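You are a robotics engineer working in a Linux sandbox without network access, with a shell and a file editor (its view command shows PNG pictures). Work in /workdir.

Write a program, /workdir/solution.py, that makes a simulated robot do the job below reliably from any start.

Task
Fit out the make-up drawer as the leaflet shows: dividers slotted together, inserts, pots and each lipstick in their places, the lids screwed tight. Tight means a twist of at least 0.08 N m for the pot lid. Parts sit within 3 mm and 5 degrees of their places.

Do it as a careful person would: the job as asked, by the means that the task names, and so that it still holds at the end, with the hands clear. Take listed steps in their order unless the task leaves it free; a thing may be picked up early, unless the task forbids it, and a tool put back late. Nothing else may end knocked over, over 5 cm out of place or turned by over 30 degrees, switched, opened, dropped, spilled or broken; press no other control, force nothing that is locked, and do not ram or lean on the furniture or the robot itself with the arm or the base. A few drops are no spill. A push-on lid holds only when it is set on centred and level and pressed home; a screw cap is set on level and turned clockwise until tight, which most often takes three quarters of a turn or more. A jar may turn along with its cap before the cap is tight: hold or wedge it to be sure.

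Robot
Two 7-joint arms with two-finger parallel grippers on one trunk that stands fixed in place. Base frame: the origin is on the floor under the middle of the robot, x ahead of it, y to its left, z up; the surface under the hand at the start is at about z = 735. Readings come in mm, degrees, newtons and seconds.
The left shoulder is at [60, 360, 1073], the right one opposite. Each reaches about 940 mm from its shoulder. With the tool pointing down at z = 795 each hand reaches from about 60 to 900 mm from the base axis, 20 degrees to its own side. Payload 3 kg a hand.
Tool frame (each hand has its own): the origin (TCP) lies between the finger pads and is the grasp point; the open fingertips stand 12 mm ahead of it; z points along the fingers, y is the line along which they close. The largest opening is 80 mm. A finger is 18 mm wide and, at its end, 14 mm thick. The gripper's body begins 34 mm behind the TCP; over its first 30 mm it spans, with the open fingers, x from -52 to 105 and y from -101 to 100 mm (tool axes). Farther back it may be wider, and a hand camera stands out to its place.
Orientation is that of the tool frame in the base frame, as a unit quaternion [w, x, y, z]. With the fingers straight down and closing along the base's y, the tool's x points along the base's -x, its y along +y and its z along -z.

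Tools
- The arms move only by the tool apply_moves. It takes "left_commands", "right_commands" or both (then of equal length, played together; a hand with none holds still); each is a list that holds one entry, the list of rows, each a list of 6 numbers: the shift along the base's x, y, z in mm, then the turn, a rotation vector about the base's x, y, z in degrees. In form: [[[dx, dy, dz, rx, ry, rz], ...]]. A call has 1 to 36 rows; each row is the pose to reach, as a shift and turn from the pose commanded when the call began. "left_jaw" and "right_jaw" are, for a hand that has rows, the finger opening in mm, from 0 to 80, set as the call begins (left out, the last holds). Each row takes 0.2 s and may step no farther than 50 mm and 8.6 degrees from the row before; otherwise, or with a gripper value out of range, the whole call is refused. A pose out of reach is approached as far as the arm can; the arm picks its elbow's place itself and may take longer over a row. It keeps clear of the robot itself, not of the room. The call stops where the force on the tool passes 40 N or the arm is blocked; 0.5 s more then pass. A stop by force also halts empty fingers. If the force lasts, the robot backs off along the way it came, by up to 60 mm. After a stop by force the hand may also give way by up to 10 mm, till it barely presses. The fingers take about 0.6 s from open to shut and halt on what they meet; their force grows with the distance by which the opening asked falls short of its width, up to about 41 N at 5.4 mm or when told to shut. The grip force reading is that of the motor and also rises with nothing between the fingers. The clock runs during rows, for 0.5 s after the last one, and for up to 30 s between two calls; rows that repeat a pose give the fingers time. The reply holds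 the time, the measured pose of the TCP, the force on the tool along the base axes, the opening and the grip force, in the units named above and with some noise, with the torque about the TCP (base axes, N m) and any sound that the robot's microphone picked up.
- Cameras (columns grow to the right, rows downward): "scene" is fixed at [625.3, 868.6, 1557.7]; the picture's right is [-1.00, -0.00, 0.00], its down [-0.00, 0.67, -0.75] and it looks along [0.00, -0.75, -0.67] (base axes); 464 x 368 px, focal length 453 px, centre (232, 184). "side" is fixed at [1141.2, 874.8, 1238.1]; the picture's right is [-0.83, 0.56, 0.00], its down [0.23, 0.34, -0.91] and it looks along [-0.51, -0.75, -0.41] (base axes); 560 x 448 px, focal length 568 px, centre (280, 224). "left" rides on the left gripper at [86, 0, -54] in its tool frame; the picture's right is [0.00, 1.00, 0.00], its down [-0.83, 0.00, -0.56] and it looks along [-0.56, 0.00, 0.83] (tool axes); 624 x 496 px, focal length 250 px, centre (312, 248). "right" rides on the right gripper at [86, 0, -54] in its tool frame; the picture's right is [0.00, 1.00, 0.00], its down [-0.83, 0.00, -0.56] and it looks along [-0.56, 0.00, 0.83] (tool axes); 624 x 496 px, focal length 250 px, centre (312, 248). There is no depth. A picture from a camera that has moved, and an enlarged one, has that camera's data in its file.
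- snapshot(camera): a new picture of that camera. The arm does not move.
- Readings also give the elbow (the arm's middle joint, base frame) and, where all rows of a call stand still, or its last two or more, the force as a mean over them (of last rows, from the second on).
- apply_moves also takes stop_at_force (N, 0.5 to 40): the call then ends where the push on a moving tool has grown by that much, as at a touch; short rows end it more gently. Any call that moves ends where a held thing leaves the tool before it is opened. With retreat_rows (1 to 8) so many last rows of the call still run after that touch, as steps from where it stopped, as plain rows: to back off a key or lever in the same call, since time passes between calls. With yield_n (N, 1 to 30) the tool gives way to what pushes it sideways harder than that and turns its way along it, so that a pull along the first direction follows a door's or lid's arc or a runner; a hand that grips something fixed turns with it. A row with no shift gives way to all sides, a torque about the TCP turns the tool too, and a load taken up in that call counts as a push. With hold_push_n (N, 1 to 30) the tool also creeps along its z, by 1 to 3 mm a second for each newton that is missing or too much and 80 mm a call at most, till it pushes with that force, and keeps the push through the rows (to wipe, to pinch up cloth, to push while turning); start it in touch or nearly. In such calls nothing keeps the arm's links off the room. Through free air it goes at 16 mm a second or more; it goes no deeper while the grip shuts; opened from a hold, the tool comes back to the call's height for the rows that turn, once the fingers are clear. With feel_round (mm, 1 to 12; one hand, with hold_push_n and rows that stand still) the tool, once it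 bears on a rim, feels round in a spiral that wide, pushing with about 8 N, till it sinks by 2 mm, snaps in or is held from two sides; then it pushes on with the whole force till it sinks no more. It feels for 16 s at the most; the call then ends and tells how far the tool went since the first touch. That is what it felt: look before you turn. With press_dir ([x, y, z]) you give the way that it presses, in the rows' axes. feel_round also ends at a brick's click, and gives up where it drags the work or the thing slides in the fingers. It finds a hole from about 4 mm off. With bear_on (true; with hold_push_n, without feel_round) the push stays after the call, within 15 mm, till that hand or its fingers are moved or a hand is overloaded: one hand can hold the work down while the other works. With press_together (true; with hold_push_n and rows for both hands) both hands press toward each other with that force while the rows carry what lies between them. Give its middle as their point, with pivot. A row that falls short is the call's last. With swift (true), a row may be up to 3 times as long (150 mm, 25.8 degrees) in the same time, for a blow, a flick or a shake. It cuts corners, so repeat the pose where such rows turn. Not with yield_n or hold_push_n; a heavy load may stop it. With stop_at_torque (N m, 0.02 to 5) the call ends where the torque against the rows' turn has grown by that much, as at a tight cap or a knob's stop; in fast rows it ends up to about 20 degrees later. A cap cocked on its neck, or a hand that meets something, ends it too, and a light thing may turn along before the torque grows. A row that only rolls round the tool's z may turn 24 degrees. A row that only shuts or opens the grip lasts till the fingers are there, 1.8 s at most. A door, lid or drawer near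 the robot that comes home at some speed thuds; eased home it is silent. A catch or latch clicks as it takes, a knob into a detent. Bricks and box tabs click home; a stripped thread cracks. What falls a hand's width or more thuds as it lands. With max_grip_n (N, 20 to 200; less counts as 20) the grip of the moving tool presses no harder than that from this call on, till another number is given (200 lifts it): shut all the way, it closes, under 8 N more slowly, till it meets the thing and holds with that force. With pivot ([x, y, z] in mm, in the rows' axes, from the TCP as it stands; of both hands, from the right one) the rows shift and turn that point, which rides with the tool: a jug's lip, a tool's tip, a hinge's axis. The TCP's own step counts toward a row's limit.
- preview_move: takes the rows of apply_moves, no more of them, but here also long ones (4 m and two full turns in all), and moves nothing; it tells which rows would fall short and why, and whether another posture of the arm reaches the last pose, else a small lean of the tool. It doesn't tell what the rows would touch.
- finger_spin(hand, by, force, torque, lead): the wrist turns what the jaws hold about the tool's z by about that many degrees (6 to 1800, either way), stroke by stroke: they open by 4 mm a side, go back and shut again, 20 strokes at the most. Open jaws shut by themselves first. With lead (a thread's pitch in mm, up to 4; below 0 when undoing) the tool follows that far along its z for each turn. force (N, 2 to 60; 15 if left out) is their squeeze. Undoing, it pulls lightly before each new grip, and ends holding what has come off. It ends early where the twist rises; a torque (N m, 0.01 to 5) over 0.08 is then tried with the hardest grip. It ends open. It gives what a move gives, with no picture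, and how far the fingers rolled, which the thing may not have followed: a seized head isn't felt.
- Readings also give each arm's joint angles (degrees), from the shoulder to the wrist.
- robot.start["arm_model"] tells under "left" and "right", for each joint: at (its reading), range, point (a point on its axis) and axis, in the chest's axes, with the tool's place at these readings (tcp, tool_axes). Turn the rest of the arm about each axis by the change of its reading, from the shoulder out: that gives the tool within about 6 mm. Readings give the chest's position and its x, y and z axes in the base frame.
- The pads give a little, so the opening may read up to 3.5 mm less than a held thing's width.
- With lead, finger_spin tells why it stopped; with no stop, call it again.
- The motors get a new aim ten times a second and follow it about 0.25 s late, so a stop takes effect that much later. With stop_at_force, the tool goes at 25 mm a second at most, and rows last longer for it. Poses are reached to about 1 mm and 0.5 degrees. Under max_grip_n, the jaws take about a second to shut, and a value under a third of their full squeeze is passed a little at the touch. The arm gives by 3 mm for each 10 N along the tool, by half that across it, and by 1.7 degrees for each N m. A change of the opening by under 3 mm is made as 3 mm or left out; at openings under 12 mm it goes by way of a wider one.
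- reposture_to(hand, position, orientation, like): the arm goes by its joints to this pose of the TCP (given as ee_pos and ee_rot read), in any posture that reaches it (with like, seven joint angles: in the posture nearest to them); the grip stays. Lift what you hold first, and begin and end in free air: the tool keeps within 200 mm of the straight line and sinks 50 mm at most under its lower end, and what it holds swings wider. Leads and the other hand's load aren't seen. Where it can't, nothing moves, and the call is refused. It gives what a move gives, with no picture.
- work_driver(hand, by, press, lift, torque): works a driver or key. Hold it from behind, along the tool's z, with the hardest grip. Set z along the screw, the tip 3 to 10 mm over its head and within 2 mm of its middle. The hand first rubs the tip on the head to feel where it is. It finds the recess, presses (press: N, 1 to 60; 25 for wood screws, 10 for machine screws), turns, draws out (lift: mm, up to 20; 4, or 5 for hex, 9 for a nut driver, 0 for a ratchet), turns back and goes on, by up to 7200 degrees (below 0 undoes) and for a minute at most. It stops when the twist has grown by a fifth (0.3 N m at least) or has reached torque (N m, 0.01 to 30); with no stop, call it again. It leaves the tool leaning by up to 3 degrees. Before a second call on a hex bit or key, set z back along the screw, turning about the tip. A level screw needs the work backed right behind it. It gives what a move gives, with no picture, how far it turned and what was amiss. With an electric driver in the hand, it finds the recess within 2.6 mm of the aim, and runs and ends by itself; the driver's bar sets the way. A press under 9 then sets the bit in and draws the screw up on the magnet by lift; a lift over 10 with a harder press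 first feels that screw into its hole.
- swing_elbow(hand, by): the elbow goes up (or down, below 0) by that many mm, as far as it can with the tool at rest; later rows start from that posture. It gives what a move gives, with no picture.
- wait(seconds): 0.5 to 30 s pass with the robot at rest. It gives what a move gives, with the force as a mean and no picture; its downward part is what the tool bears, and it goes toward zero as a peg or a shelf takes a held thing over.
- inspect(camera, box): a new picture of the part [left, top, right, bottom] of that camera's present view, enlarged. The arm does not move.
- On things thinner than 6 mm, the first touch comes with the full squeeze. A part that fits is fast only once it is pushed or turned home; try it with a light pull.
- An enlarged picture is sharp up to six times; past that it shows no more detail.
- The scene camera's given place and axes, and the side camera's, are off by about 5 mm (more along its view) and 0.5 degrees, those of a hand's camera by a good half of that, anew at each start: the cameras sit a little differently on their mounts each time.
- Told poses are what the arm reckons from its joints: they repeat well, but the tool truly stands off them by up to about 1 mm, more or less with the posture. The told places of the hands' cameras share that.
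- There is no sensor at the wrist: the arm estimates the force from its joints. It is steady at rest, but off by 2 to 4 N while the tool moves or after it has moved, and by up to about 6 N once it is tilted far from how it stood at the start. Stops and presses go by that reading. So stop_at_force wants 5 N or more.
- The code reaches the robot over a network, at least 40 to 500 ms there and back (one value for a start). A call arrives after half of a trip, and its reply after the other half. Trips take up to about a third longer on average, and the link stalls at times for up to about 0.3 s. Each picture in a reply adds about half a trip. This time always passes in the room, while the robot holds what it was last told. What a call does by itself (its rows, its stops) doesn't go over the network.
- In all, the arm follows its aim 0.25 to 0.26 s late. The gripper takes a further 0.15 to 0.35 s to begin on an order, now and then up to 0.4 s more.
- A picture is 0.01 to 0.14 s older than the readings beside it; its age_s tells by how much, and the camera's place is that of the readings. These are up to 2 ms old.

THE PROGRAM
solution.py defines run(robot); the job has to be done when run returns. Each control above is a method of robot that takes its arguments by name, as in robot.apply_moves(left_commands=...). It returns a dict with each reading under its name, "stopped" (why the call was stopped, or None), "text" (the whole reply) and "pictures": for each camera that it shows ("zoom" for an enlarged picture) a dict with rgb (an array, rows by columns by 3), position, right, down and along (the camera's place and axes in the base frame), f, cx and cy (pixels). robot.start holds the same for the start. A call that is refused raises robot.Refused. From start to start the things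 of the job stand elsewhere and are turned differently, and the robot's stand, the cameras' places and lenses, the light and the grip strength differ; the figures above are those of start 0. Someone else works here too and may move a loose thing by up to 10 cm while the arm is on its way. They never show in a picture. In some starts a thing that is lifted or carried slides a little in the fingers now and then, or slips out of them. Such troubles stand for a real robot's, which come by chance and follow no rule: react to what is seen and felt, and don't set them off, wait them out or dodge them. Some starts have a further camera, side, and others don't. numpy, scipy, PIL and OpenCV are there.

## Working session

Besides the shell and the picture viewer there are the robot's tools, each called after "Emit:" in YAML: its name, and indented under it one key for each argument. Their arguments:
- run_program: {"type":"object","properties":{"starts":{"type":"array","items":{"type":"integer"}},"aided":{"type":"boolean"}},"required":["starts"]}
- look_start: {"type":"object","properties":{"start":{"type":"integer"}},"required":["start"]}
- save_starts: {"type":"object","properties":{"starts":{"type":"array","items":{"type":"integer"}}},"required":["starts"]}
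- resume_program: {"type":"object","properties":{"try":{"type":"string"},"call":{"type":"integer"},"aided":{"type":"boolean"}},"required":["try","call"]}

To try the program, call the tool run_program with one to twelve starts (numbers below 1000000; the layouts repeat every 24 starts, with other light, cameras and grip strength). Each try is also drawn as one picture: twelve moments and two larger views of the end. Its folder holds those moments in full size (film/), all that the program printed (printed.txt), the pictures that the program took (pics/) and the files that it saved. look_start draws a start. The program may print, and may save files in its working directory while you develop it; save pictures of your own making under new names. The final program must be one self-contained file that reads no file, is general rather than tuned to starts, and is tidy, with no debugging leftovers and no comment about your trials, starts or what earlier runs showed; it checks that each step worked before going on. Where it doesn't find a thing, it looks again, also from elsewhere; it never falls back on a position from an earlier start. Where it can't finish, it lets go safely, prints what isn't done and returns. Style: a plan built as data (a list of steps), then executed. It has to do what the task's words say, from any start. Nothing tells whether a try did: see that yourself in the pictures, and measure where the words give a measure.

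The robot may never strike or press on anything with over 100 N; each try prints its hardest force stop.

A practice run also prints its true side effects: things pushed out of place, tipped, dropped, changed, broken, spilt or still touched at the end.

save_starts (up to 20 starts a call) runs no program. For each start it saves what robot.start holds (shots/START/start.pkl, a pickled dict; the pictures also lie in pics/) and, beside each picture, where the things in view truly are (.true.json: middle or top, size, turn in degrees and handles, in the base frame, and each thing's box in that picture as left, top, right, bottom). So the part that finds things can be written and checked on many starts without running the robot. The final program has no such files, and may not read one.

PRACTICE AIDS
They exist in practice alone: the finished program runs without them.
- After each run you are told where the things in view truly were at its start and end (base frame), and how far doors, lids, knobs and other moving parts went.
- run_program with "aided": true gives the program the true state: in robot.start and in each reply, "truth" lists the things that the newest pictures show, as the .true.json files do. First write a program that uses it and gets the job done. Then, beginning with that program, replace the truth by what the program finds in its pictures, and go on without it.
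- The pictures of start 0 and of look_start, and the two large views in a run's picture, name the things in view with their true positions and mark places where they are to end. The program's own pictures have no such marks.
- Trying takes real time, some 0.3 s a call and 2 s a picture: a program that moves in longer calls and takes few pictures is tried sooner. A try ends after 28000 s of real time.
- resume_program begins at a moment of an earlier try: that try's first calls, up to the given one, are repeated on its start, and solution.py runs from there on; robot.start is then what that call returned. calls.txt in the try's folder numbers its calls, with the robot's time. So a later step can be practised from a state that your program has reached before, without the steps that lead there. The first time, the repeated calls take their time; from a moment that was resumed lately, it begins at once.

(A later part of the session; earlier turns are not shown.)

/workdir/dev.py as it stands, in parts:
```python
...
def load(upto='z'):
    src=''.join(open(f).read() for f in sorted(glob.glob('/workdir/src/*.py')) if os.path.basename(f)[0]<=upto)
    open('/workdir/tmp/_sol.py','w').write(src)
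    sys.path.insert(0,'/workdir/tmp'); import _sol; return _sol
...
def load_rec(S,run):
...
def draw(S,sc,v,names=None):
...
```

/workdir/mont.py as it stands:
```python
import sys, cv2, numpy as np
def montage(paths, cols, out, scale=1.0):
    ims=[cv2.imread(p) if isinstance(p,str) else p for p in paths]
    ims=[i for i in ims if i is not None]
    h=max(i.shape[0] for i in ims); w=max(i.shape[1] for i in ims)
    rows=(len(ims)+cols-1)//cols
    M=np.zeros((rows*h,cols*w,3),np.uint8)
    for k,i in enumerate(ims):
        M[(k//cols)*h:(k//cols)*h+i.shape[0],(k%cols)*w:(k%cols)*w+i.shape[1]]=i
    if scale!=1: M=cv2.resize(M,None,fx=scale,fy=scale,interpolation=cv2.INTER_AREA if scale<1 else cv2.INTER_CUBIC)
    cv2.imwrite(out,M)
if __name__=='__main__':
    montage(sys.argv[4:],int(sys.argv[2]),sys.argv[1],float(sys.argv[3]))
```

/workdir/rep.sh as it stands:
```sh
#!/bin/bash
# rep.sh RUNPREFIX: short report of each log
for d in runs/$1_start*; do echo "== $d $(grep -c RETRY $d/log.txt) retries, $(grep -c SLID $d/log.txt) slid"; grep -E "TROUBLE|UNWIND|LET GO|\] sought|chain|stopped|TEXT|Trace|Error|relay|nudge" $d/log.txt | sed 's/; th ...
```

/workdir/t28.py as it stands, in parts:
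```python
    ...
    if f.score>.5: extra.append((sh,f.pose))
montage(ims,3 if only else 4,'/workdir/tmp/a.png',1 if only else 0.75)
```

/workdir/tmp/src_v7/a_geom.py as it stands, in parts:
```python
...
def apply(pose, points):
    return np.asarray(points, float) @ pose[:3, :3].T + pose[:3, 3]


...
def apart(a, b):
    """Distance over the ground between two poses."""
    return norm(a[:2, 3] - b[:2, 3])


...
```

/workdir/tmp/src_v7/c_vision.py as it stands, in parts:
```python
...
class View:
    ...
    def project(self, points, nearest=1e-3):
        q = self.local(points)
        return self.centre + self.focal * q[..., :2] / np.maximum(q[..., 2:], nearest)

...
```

Emit:
run_program:
  starts: [18,22,31,33,21,24]

```text
start 18: the program ran to its end; ended at 444 s after 366 calls; force stops 0; side effects: none; picture: runs/051_start18/film.png
truly, at the start (base frame, mm): make-up drawer middle [535.0, 414.0, 769.0], turned -95.0 degrees; long divider middle [516.0, 789.0, 759.0], turned -3.0 degrees; long divider middle [514.0, 754.0, 759.0], turned -3.0 degrees; short divider middle [512.0, 719.0, 759.0], turned -3.0 degrees; short divider middle [510.0, 684.0, 759.0], turned -3.0 degrees; short divider middle [508.0, 649.0, 759.0], turned -3.0 degrees; lipstick stand middle [618.0, 204.0, 755.0], turned -87.0 degrees; ring pad middle [645.0, 109.0, 755.0], turned 146.0 degrees; pin caddy middle [530.0, 207.0, 754.0], turned -91.0 degrees; red lipstick middle [705.0, 177.0, 760.0], turned 57.0 degrees; orange lipstick middle [376.0, 216.0, 760.0], turned -88.0 degrees; black lipstick middle [345.0, 178.0, 760.0], turned 30.0 degrees; blue lipstick middle [360.0, 52.0, 760.0], turned 129.0 degrees; square pot middle [346.0, 114.0, 753.0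], turned -171.0 degrees; square pot middle [427.0, 77.0, 753.0], turned -85.0 degrees; square pot middle [520.0, 116.0, 753.0], turned -68.0 degrees
truly, at the end (base frame, mm): make-up drawer middle [595.0, 415.0, 769.0], turned -98.0 degrees; long divider middle [516.0, 789.0, 759.0], turned -3.0 degrees; long divider middle [514.0, 754.0, 759.0], turned -3.0 degrees; short divider middle [512.0, 719.0, 759.0], turned -3.0 degrees; short divider middle [510.0, 684.0, 759.0], turned -3.0 degrees; short divider middle [508.0, 649.0, 759.0], turned -3.0 degrees; lipstick stand middle [618.0, 204.0, 755.0], turned -87.0 degrees; ring pad middle [645.0, 109.0, 755.0], turned 146.0 degrees; pin caddy middle [530.0, 207.0, 754.0], turned -91.0 degrees; red lipstick middle [705.0, 177.0, 760.0], turned 57.0 degrees; orange lipstick middle [376.0, 216.0, 760.0], turned -88.0 degrees; black lipstick middle [345.0, 178.0, 760.0], turned 30.0 degrees; blue lipstick middle [360.0, 52.0, 760.0], turned 129.0 degrees; square pot middle [346.0, 114.0, 753.0], turned -171.0 degrees; square pot middle [427.0, 77.0, 753.0], turned -85.0 degrees; square pot middle [520.0, 116.0, 753.0], turned -68.0 degrees
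drawer: the right camera does not make out the drawer
drawer: the right camera does not make out the drawer
drawer: the right camera does not make out the drawer
drawer: the right camera does not make out the drawer
drawer: the right camera does not make out the drawer
drawer: the right camera does not make out the drawer
drawer: the right camera does not make out the drawer
drawer: the right camera does not make out the drawer
left [0, 1, 2, 3, 4, 5] calls 366 pics 106 time 192 cpu 12 MB 245

start 22: the program ran to its end; ended at 406 s after 247 calls; force stops 0; side effects: none; picture: runs/051_start22/film.png
truly, at the start (base frame, mm): make-up drawer middle [671.0, 132.0, 769.0], turned -135.0 degrees; long divider middle [941.0, 325.0, 759.0], turned -53.0 degrees; long divider middle [913.0, 304.0, 759.0], turned -53.0 degrees; short divider middle [885.0, 283.0, 759.0], turned -53.0 degrees; short divider middle [857.0, 261.0, 759.0], turned -53.0 degrees; short divider middle [829.0, 240.0, 759.0], turned -53.0 degrees; lipstick stand middle [603.0, -127.0, 755.0], turned 35.0 degrees; ring pad middle [529.0, -17.0, 755.0], turned -148.0 degrees; pin caddy middle [438.0, 64.0, 754.0], turned -117.0 degrees; red lipstick middle [311.0, 74.0, 760.0], turned -132.0 degrees; orange lipstick middle [670.0, 407.0, 760.0], turned 36.0 degrees; black lipstick middle [386.0, 154.0, 760.0], turned 35.0 degrees; blue lipstick middle [459.0, 154.0, 760.0], turned 57.0 degrees; square pot middle [328.0, 8.0, 753.0], turned -128.0 degrees; square pot middle [413.0, -28.0, 753.0], turned -139.0 degrees; square pot middle [449.0, -118.0, 753.0], turned -125.0 degrees
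truly, at the end (base frame, mm): make-up drawer middle [671.0, 132.0, 769.0], turned -135.0 degrees; long divider middle [664.0, 139.0, 755.0], turned -135.0 degrees; long divider middle [709.0, 94.0, 755.0], turned -135.0 degrees; short divider middle [642.0, 71.0, 755.0], turned -45.0 degrees; short divider middle [687.0, 117.0, 755.0], turned -45.0 degrees; short divider middle [732.0, 162.0, 755.0], turned -45.0 degrees; lipstick stand middle [603.0, -127.0, 755.0], turned 35.0 degrees; ring pad middle [529.0, -17.0, 755.0], turned -148.0 degrees; pin caddy middle [438.0, 64.0, 754.0], turned -117.0 degrees; red lipstick middle [311.0, 74.0, 760.0], turned -132.0 degrees; orange lipstick middle [670.0, 407.0, 760.0], turned 36.0 degrees; black lipstick middle [386.0, 154.0, 760.0], turned 35.0 degrees; blue lipstick middle [459.0, 154.0, 760.0], turned 57.0 degrees; square pot middle [328.0, 8.0, 753.0], turned -128.0 degrees; square pot middle [413.0, -28.0, 753.0], turned -139.0 degrees; square pot middle [449.0, -118.0, 753.0], turned -125.0 degrees
left [] calls 247 pics 81 time 267 cpu 39 MB 329

start 31: the program ran to its end; ended at 617 s after 295 calls; force stops 0; side effects: none; picture: runs/051_start31/film.png
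truly, at the start (base frame, mm): make-up drawer middle [692.0, 17.0, 769.0], turned -134.0 degrees; long divider middle [858.0, 345.0, 759.0], turned -31.0 degrees; long divider middle [841.0, 315.0, 759.0], turned -31.0 degrees; short divider middle [823.0, 285.0, 759.0], turned -31.0 degrees; short divider middle [805.0, 255.0, 759.0], turned -31.0 degrees; short divider middle [787.0, 225.0, 759.0], turned -31.0 degrees; lipstick stand middle [651.0, -242.0, 755.0], turned -38.0 degrees; ring pad middle [534.0, -104.0, 755.0], turned -133.0 degrees; pin caddy middle [467.0, -49.0, 754.0], turned -135.0 degrees; red lipstick middle [456.0, 42.0, 760.0], turned 161.0 degrees; orange lipstick middle [649.0, 202.0, 760.0], turned -96.0 degrees; black lipstick middle [294.0, -87.0, 760.0], turned -59.0 degrees; blue lipstick middle [410.0, 0.0, 760.0], turned 84.0 degrees; square pot middle [352.0, -44.0, 753.0], turned -103.0 degrees; square pot middle [409.0, -118.0, 753.0], turned 177.0 degrees; square pot middle [664.0, -345.0, 753.0], turned 140.0 degrees
truly, at the end (base frame, mm): make-up drawer middle [692.0, 17.0, 769.0], turned -134.0 degrees; long divider middle [684.0, 24.0, 755.0], turned -134.0 degrees; long divider middle [731.0, -20.0, 755.0], turned 46.0 degrees; short divider middle [752.0, 49.0, 755.0], turned -43.0 degrees; short divider middle [663.0, -44.0, 755.0], turned -43.0 degrees; short divider middle [708.0, 2.0, 755.0], turned -43.0 degrees; lipstick stand middle [651.0, -242.0, 755.0], turned -38.0 degrees; ring pad middle [534.0, -104.0, 755.0], turned -133.0 degrees; pin caddy middle [467.0, -49.0, 754.0], turned -135.0 degrees; red lipstick middle [456.0, 42.0, 760.0], turned 161.0 degrees; orange lipstick middle [649.0, 202.0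, 760.0], turned -96.0 degrees; black lipstick middle [294.0, -87.0, 760.0], turned -59.0 degrees; blue lipstick middle [410.0, 0.0, 760.0], turned 84.0 degrees; square pot middle [352.0, -44.0, 753.0], turned -103.0 degrees; square pot middle [409.0, -118.0, 753.0], turned 177.0 degrees; square pot middle [664.0, -345.0, 753.0], turned 140.0 degrees
left [] calls 295 pics 109 time 360 cpu 39 MB 330

start 33: the program ran to its end; ended at 400 s after 239 calls; force stops 0; side effects: none; picture: runs/051_start33/film.png
truly, at the start (base frame, mm): make-up drawer middle [657.0, 39.0, 769.0], turned -135.0 degrees; long divider middle [909.0, 283.0, 759.0], turned -32.0 degrees; long divider middle [891.0, 253.0, 759.0], turned -32.0 degrees; short divider middle [873.0, 223.0, 759.0], turned -32.0 degrees; short divider middle [854.0, 193.0, 759.0], turned -32.0 degrees; short divider middle [836.0, 164.0, 759.0], turned -32.0 degrees; lipstick stand middle [591.0, -173.0, 755.0], turned -135.0 degrees; ring pad middle [509.0, -92.0, 755.0], turned -124.0 degrees; pin caddy middle [444.0, -41.0, 754.0], turned 56.0 degrees; red lipstick middle [379.0, 16.0, 760.0], turned -147.0 degrees; orange lipstick middle [641.0, 253.0, 760.0], turned 169.0 degrees; black lipstick middle [515.0, -186.0, 760.0], turned 98.0 degrees; blue lipstick middle [604.0, 299.0, 760.0], turned 44.0 degrees; square pot middle [346.0, -73.0, 753.0], turned 26.0 degrees; square pot middle [405.0, -131.0, 753.0], turned 122.0 degrees; square pot middle [648.0, -304.0, 753.0], turned -97.0 degrees
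truly, at the end (base frame, mm): make-up drawer middle [657.0, 39.0, 769.0], turned -135.0 degrees; long divider middle [650.0, 46.0, 755.0], turned -135.0 degrees; long divider middle [695.0, 1.0, 755.0], turned -135.0 degrees; short divider middle [628.0, -22.0, 755.0], turned -45.0 degrees; short divider middle [672.0, 24.0, 755.0], turned -45.0 degrees; short divider middle [717.0, 69.0, 755.0], turned -45.0 degrees; lipstick stand middle [591.0, -173.0, 755.0], turned -135.0 degrees; ring pad middle [509.0, -92.0, 755.0], turned -124.0 degrees; pin caddy middle [444.0, -41.0, 754.0], turned 56.0 degrees; red lipstick middle [379.0, 16.0, 760.0], turned -147.0 degrees; orange lipstick middle [641.0, 253.0, 760.0], turned 169.0 degrees; black lipstick middle [515.0, -186.0, 760.0], turned 98.0 degrees; blue lipstick middle [604.0, 299.0, 760.0], turned 44.0 degrees; square pot middle [346.0, -73.0, 753.0], turned 26.0 degrees; square pot middle [405.0, -131.0, 753.0], turned 122.0 degrees; square pot middle [648.0, -304.0, 753.0], turned -97.0 degrees
left [] calls 239 pics 81 time 260 cpu 38 MB 334

start 21: the program ran to its end; ended at 750 s after 508 calls; force stops 0; side effects: none; picture: runs/051_start21/film.png
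truly, at the start (base frame, mm): make-up drawer middle [670.0, 59.0, 769.0], turned -135.0 degrees; long divider middle [937.0, 313.0, 759.0], turned -48.0 degrees; long divider middle [911.0, 290.0, 759.0], turned -48.0 degrees; short divider middle [885.0, 266.0, 759.0], turned -48.0 degrees; short divider middle [859.0, 243.0, 759.0], turned -48.0 degrees; short divider middle [833.0, 219.0, 759.0], turned -48.0 degrees; lipstick stand middle [587.0, -184.0, 755.0], turned 38.0 degrees; ring pad middle [529.0, -117.0, 755.0], turned -134.0 degrees; pin caddy middle [476.0, -53.0, 754.0], turned -135.0 degrees; red lipstick middle [397.0, 78.0, 760.0], turned 5.0 degrees; orange lipstick middle [413.0, -71.0, 760.0], turned 162.0 degrees; black lipstick middle [428.0, 54.0, 760.0], turned -65.0 degrees; blue lipstick middle [399.0, 19.0, 760.0], turned 141.0 degrees; square pot middle [338.0, -35.0, 753.0], turned -135.0 degrees; square pot middle [390.0, -140.0, 753.0], turned -147.0 degrees; square pot middle [537.0, -267.0, 753.0], turned 27.0 degrees
truly, at the end (base frame, mm): make-up drawer middle [666.0, 55.0, 769.0], turned -134.0 degrees; long divider middle [659.0, 63.0, 755.0], turned -134.0 degrees; long divider middle [704.0, 18.0, 755.0], turned -134.0 degrees; short divider middle [637.0, -5.0, 755.0], turned -44.0 degrees; short divider middle [682.0, 40.0, 755.0], turned -44.0 degrees; short divider middle [726.0, 86.0, 755.0], turned -44.0 degrees; lipstick stand middle [587.0, -184.0, 755.0], turned 38.0 degrees; ring pad middle [529.0, -117.0, 755.0], turned -134.0 degrees; pin caddy middle [476.0, -53.0, 754.0], turned -135.0 degrees; red lipstick middle [397.0, 78.0, 760.0], turned 5.0 degrees; orange lipstick middle [413.0, -71.0, 760.0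], turned 162.0 degrees; black lipstick middle [428.0, 54.0, 760.0], turned -65.0 degrees; blue lipstick middle [399.0, 19.0, 760.0], turned 141.0 degrees; square pot middle [338.0, -35.0, 753.0], turned -135.0 degrees; square pot middle [390.0, -140.0, 753.0], turned -147.0 degrees; square pot middle [537.0, -267.0, 753.0], turned 27.0 degrees
left short divider: the short divider did not meet the rim
middle short divider: the short divider did not meet the rim
middle short divider: the short divider did not meet the rim
middle short divider: the short divider did not meet the rim
right short divider: the short divider did not meet the rim
right short divider: the short divider did not meet the rim
left [] calls 508 pics 183 time 486 cpu 52 MB 330

start 24: the program ran to its end; ended at 609 s after 323 calls; force stops 0; side effects: none; picture: runs/051_start24/film.png
truly, at the start (base frame, mm): make-up drawer middle [658.0, 58.0, 769.0], turned -132.0 degrees; long divider middle [947.0, 310.0, 759.0], turned -47.0 degrees; long divider middle [922.0, 286.0, 759.0], turned -47.0 degrees; short divider middle [896.0, 263.0, 759.0], turned -47.0 degrees; short divider middle [870.0, 239.0, 759.0], turned -47.0 degrees; short divider middle [844.0, 215.0, 759.0], turned -47.0 degrees; lipstick stand middle [587.0, -165.0, 755.0], turned -116.0 degrees; ring pad middle [653.0, -245.0, 755.0], turned 143.0 degrees; pin caddy middle [482.0, -65.0, 754.0], turned 116.0 degrees; red lipstick middle [410.0, -90.0, 760.0], turned 60.0 degrees; orange lipstick middle [551.0, 196.0, 760.0], turned 70.0 degrees; black lipstick middle [346.0, -8.0, 760.0], turned -85.0 degrees; blue lipstick middle [489.0, 146.0, 760.0], turned -112.0 degrees; square pot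 middle [302.0, -64.0, 753.0], turned 133.0 degrees; square pot middle [442.0, -151.0, 753.0], turned -148.0 degrees; square pot middle [496.0, -216.0, 753.0], turned 152.0 degrees
truly, at the end (base frame, mm): make-up drawer middle [663.0, 56.0, 769.0], turned -133.0 degrees; long divider middle [655.0, 63.0, 755.0], turned -133.0 degrees; long divider middle [702.0, 19.0, 755.0], turned -133.0 degrees; short divider middle [635.0, -5.0, 755.0], turned -43.0 degrees; short divider middle [678.0, 41.0, 755.0], turned -43.0 degrees; short divider middle [722.0, 87.0, 755.0], turned -43.0 degrees; lipstick stand middle [587.0, -165.0, 755.0], turned -116.0 degrees; ring pad middle [653.0, -245.0, 755.0], turned 143.0 degrees; pin caddy middle [482.0, -65.0, 754.0], turned 116.0 degrees; red lipstick middle [410.0, -90.0, 760.0], turned 60.0 degrees; orange lipstick middle [551.0, 196.0, 760.0], turned 70.0 degrees; black lipstick middle [346.0, -8.0, 760.0], turned -85.0 degrees; blue lipstick middle [489.0, 146.0, 760.0], turned -112.0 degrees; square pot middle [302.0, -64.0, 753.0], turned 133.0 degrees; square pot middle [442.0, -151.0, 753.0], turned -148.0 degrees; square pot middle [496.0, -216.0, 753.0], turned 152.0 degrees
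left short divider: the short divider did not meet the rim
left [] calls 323 pics 112 time 372 cpu 43 MB 332
```

```bash
cd /workdir; ./rep.sh 051; for d in runs/051*; do echo $d; grep -E "\] (rim|miss|down|pressed|RETRY)" $d/log.txt | awk '{k=$2; if(k=="miss"){n++; last=$0} else if(k=="rim"){printf "rim %s ", $4} else if(k=="down"){sub(/.*miss/,"",last); sub(/\] \[.*/,"]",last); printf "n=%d %s down %s ", n, last, $3; n=0} else if(k=="pressed"){printf "P %s\n", $3} else printf "RETRY\n"}'; done
```

```text
== runs/051_start18 0 retries, 0 slid
[74/22] TROUBLE drawer the right camera does not make out the drawer
[78/22] UNWIND right
[123/34] TROUBLE drawer the right camera does not make out the drawer
[163/46] TROUBLE drawer the right camera does not make out the drawer
[203/58] TROUBLE drawer the right camera does not make out the drawer
[243/70] TROUBLE drawer the right camera does not make out the drawer
[284/82] TROUBLE drawer the right camera does not make out the drawer
[325/94] TROUBLE drawer the right camera does not make out the drawer
[365/106] TROUBLE drawer the right camera does not make out the drawer
== runs/051_start21 0 retries, 5 slid
[182/61] TROUBLE left short divider the short divider did not meet the rim
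[250/85] TROUBLE middle short divider the short divider did not meet the rim
[286/98] TROUBLE middle short divider the short divider did not meet the rim
[326/113] TROUBLE middle short divider the short divider did not meet the rim
[394/137] TROUBLE right short divider the short divider did not meet the rim
[441/156] TROUBLE right short divider the short divider did not meet the rim
== runs/051_start22 0 retries, 0 slid
== runs/051_start24 1 retries, 2 slid
[186/57] TROUBLE left short divider the short divider did not meet the rim
== runs/051_start31 1 retries, 0 slid
== runs/051_start33 0 retries, 0 slid
runs/051_start18
runs/051_start21
rim 0.4 n=3  [0.34 0.49 0.13] down 0.24 P -0.06
rim 0.11 n=5  [0.24 0.44 0.28] down -0.49 P -0.53
rim -8.34 n=3  [0.31 0.32 1.06] down 1.77 rim -0.75 n=2  [0.06 0.32 0.67] down -0.22 P -0.52
rim -9.44 n=3  [0.29 0.3  0.64] down -0.52 rim -9.13 n=4  [0.29 0.25 0.36] down 0.94 rim -9.23 n=3  [0.17 0.3  0.28] down 0.74 rim -0.14 n=2  [0.68 0.52 0.32] down -0.26 P -0.33
rim -9.18 n=6  [0.64 0.82 0.2 ] down -2.56 rim -7.72 n=3  [0.17 0.09 0.59] down 0.78 rim -0.21 n=6  [0.8  0.51 0.12] down 0.62 P -0.34
runs/051_start22
rim 0.76 n=2  [0.35 0.62 0.66] down 0.82 P 0.21
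rim -0.02 n=2  [0.2  0.38 0.03] down 0.82 P -0.32
rim -0.15 n=2  [0.08 0.45 0.74] down 0.29 P -0.69
rim -0.12 n=2  [0.35 0.37 0.19] down -0.02 P -0.64
rim 0.21 n=2  [0.13 0.3  0.8 ] down -0.58 P -1.11
runs/051_start24
rim -0.2 n=2  [0.22 0.45 1.31] down -0.07 P 0.12
rim -0.53 n=2  [0.12 0.05 0.17] down -0.25 P -0.39
rim -1.12 n=2  [0.36 0.58 0.23] down 11.19 RETRY
rim -9.57 n=5  [0.14 0.37 0.23] down -0.12 rim -1.28 n=2  [0.22 0.22 0.37] down -0.65 P -0.34
rim 0.3 n=3  [0.37 0.52 0.89] down -1.04 P 0.03
rim 0.43 n=6  [0.13 0.82 0.25] down -0.37 P 0.39
runs/051_start31
rim -0.35 n=6  [0.94 0.73 1.19] down 15.52 RETRY
rim -0.86 n=6  [0.42 1.25 0.39] down 0.04 P 0.37
rim -0.28 n=2  [0.26 0.43 0.99] down -0.15 P -0.23
rim 0.04 n=3  [0.19 0.41 0.26] down -0.78 P 0.19
rim 0.06 n=5  [0.04 0.16 0.73] down -0.7 P 0.36
rim 0.37 n=4  [0.1  0.48 0.39] down -0.33 P 0.56
runs/051_start33
rim 0.34 n=2  [0.05 0.36 0.64] down 0.5 P -0.48
rim -0.16 n=4  [0.1  0.42 0.42] down 0.48 P -0.04
rim 0.26 n=2  [0.49 0.09 0.99] down -0.01 P -0.41
rim -0.14 n=2  [0.59 0.46 0.33] down 0.06 P -0.57
rim -0.2 n=2  [0.18 0.41 0.46] down 0.23 P -0.7
```

```bash
cd /workdir; awk -F'[][/]' '$2>=160 && $2<=186' runs/051_start21/log.txt | cut -c1-170;  awk -F'[][/]' '$2>=236 && $2<=252' runs/051_start21/log.txt | cut -c1-170; echo; awk -F'[][/]' '$2>=160 && $2<=187' runs/051_start24/log.txt | cut -c1-170; grep -n "drawer middle" runs/045_start18/*.txt | cut -c1-200 | head -3; grep "host sought" runs/045_start18/log.txt
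```

```text
[163/54] pressed -0.53
[166/56] host drawer [ 0.37 -0.16  0.17 -0.15  0.05  0.02] 0.89 1971
[166/56] check long divider [ 0.49  0.05  0.1  -0.03  0.09  0.03] 0.97 308
[166/56] == mark s3
[166/56] #### STEP 3 left short divider fit_in cpu 36 MB 330 198
[167/56] way short divider left cost 2.7 at [-12.46   0.    24.31] pitch 7 stretch [672, 610] 13. 13 15.
[169/57] host rack [-0.07 -0.24  0.31  0.12  0.35 -0.04] 0.89 860
[169/57] relook short divider [-0.65 -0.    0.    0.   -0.    0.1 ] 0.99 153
[170/58]   watch []
[172/59] host rack [-0.14 -0.17  0.56  0.09  0.25  0.01] 0.92 681
[172/59] relook short divider [-0.03 -0.03  0.   -0.    0.    0.04] 1. 148
[173/59] grip short divider [-0.55  0.39  0.48  0.11 -0.07 -0.12]
[179/61] load  [-1.95 -0.32 -0.02  0.01 -0.08 -0.01] 0.96 0.64 192 3.3
[179/61] host drawer [ 0.49 -0.11  0.45 -0.2   0.19  0.22] 0.88 1772
[182/61] rim False -8.34 [ 1.  -0.7  2.7]
[182/61] TROUBLE left short divider the short divider did not meet the rim
[237/81] host rack [-0.18 -0.25  0.43  0.11  0.13 -0.17] 0.89 759
[237/81] relook short divider [-0.12 -0.1   0.   -0.   -0.   -0.07] 0.95 152
[238/82]   watch []
[240/83] host rack [0.03 0.23 0.54 0.03 0.05 0.06] 0.91 643
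[240/83] relook short divider [-0.12 -0.03  0.   -0.   -0.   -0.03] 1. 148
[241/83] grip short divider [ 0.15 -0.02 -0.08  0.28  0.19 -0.06]
[247/85] load  [-2.94 -0.37 -0.07 -0.01  0.04  0.08] 0.8 0.56 180 3.3
[247/85] host drawer [ 0.1  -0.08  0.09 -0.05  0.06 -0.02] 0.88 2186
[250/85] rim False -9.44 [ 0.7 -0.3  1.3]
[250/85] TROUBLE middle short divider the short divider did not meet the rim

[160/51] grip short divider [-0.13  0.52  0.11  0.14  0.12 -0.12]
[166/53] load  [0.29 0.15 0.09 0.02 0.06 0.12] 0.97 0.65 188 3.5
[166/53] host drawer [ 0.46  0.38  0.52 -0.1   0.03  0.18] 0.89 1699
[169/53] rim True -1.12 [ 0.9 -0.4  1.5]
[172/55] load  [-0.2   0.03 -0.09 -0.   -0.11 -0.02] 0.97 0.68 191 3.5
[172/55] host drawer [ 0.33 -0.    0.5  -0.06  0.02  0.03] 0.9 1524
[172/55] miss [0.33 9.   3.92] [-0.32  8.5   3.72 -0.03 -0.12 -0.3 ]
[175/57] load  [-0.34  0.01 -0.1  -0.01 -0.1  -0.04] 0.99 0.68 189 3.5
[175/57] host drawer [-0.2  -0.26  0.45 -0.1  -0.03 -0.  ] 0.86 1452
[175/57] miss [0.36 0.58 0.23] [ 0.36 -0.26  0.    0.   -0.13  0.19]
[176/57] down 11.19 [ 0.45 -0.15 26.19 -0.01  0.15  0.31] [ 1.  -1.4  1. ]
[176/57] RETRY
[186/57] rim False -9.57 [ 2.3 -1.4  0.5]
[186/57] TROUBLE left short divider the short divider did not meet the rim
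[1033/379] host sought [-0.76  0.68 -0.44  0.34 -0.   -0.17] 0.87 296
```

```bash
cd /workdir; python3 - <<'E'
from dev import *; S=load()
from mont import montage
d,view,scene=load_rec(S,'051_start18')
ims=[]
for i in range(10,22):
    v=view(i); sc=scene(21); im=draw(S,sc,v,['drawer']); cv2.putText(im,f'{i} {v.side} {v.tool[2,3]-735:.0f}',(5,30),0,1,(0,255,255),2); ims.append(im)
montage(ims,4,'/workdir/tmp/a.png',0.5)
E
```

```text
(no output)
```

View /workdir/tmp/a.png

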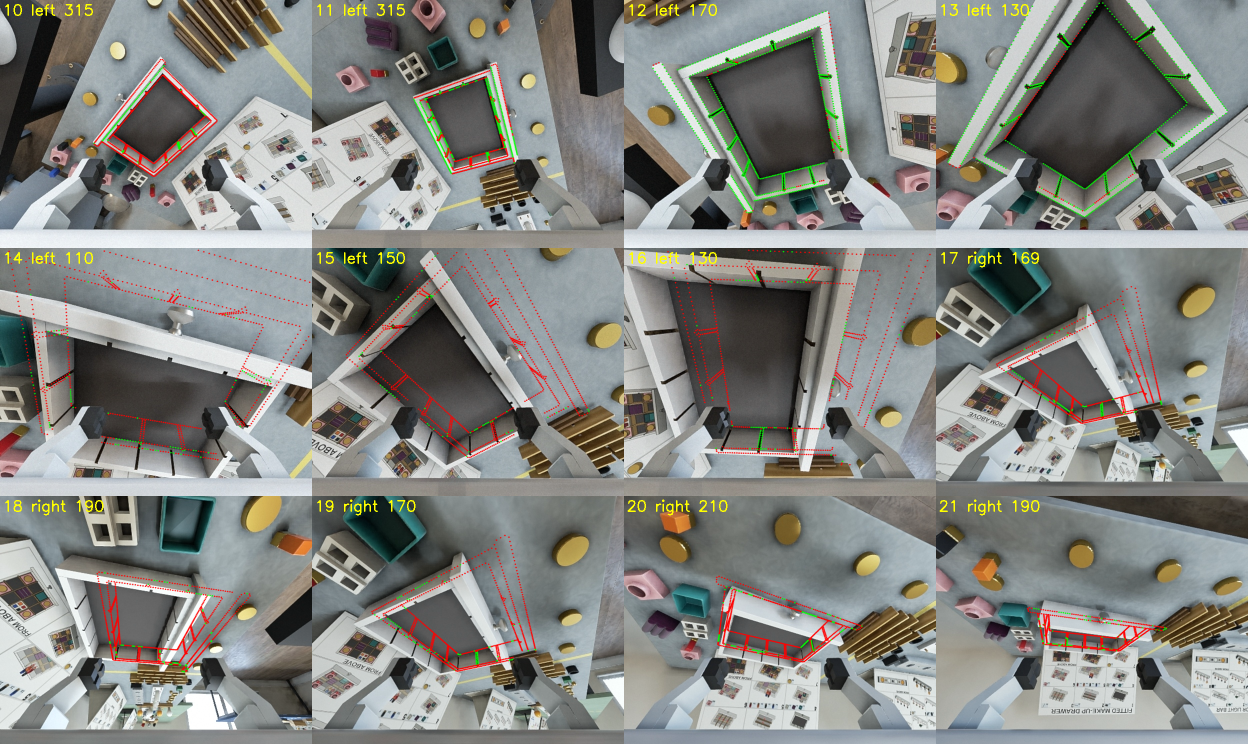

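```bash
cd /workdir; python3 - <<'E'
from dev import *; S=load()
from mont import montage
d,view,scene=load_rec(S,'051_start21')
ims=[]
for i,j in ((58,58),(60,61),(84,85),(73,74)):
    v=view(i); sc=scene(j); 
    for t in sc.things:
        if isinstance(t.carrier,S.Arm): t.carrier.pose=v.tool
    im=draw(S,sc,v,['short']); raw=np.ascontiguousarray(v.rgb[...,::-1])
    t=[t for t in sc.things if isinstance(t.carrier,S.Arm)] or [min([t for t in sc.things if t.kind is S.SHORT],key=lambda t:S.apart(t.pose,v.tool))]
    e=min([S.apply(t[0].pose,[s*97.5,0,28]) for s in(1,-1)],key=lambda p:np.linalg.norm(p-v.eye)); u,w=v.project(e).astype(int)
    print(i,v.focal,u,w,v.rgb.shape)
    for x in (raw,im):
        x=cv2.copyMakeBorder(x,200,200,200,200,0)[w+200-70:w+200+70,u+200-50:u+200+50]; ims.append(cv2.resize(x,None,fx=3,fy=3,interpolation=cv2.INTER_CUBIC))
montage(ims,4,'/workdir/tmp/a.png',1)
E
grep -E "\] load" runs/051_start21/log.txt | sed -n '11,24p' | cut -c1-140
```

```text
58 250.0 318 70 (496, 624, 3)
60 313.3 311 9 (496, 624, 3)
84 317.7 305 0 (496, 624, 3)
73 318.0 317 26 (496, 624, 3)
[179/61] load  [-1.95 -0.32 -0.02  0.01 -0.08 -0.01] 0.96 0.64 192 3.3
[188/63] load SLID [ 1.45 -0.26  0.   -0.02 -0.07  0.08] 0.88 0.57 [-0.39 -0.28  0.99 -0.03 -5.56  0.  ] 0.99 0.61 182 3.3
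[192/65] load  [-0.09 -0.02 -0.   -0.02 -0.01  0.01] 0.97 0.64 180 3.3
[195/67] load  [-0.01 -0.02  0.01 -0.02  0.    0.01] 0.98 0.64 182 3.3
[198/69] load  [-0.02 -0.03  0.   -0.02  0.01 -0.01] 0.98 0.63 184 3.3
[216/74] load  [-1.02 -0.31  0.02 -0.03  0.05  0.02] 0.99 0.66 200 3.3
[222/76] load  [-0.03 -0.03 -0.04 -0.01 -0.1   0.  ] 0.96 0.66 210 3.3
[225/78] load  [-0.09  0.   -0.02 -0.   -0.06 -0.  ] 0.95 0.68 210 3.3
[247/85] load  [-2.94 -0.37 -0.07 -0.01  0.04  0.08] 0.8 0.56 180 3.3
[256/87] load SLID [ 1.05 -0.21  0.01 -0.04 -0.03 -0.  ] 0.75 0.53 [-0.52 -0.25 -2.8  -0.03 -5.73  0.04] 0.99 0.58 186 3.3
[260/89] load  [ 0.   -0.09  0.03 -0.04  0.01 -0.03] 0.98 0.66 189 3.3
[263/91] load  [-0.01 -0.06  0.03 -0.03  0.01 -0.03] 1. 0.66 186 3.3
[266/93] load  [-0.01 -0.06  0.03 -0.03  0.01 -0.03] 0.99 0.66 186 3.3
[283/98] load  [-2.49 -0.3  -0.02  0.   -0.01  0.01] 0.94 0.69 194 3.3
```

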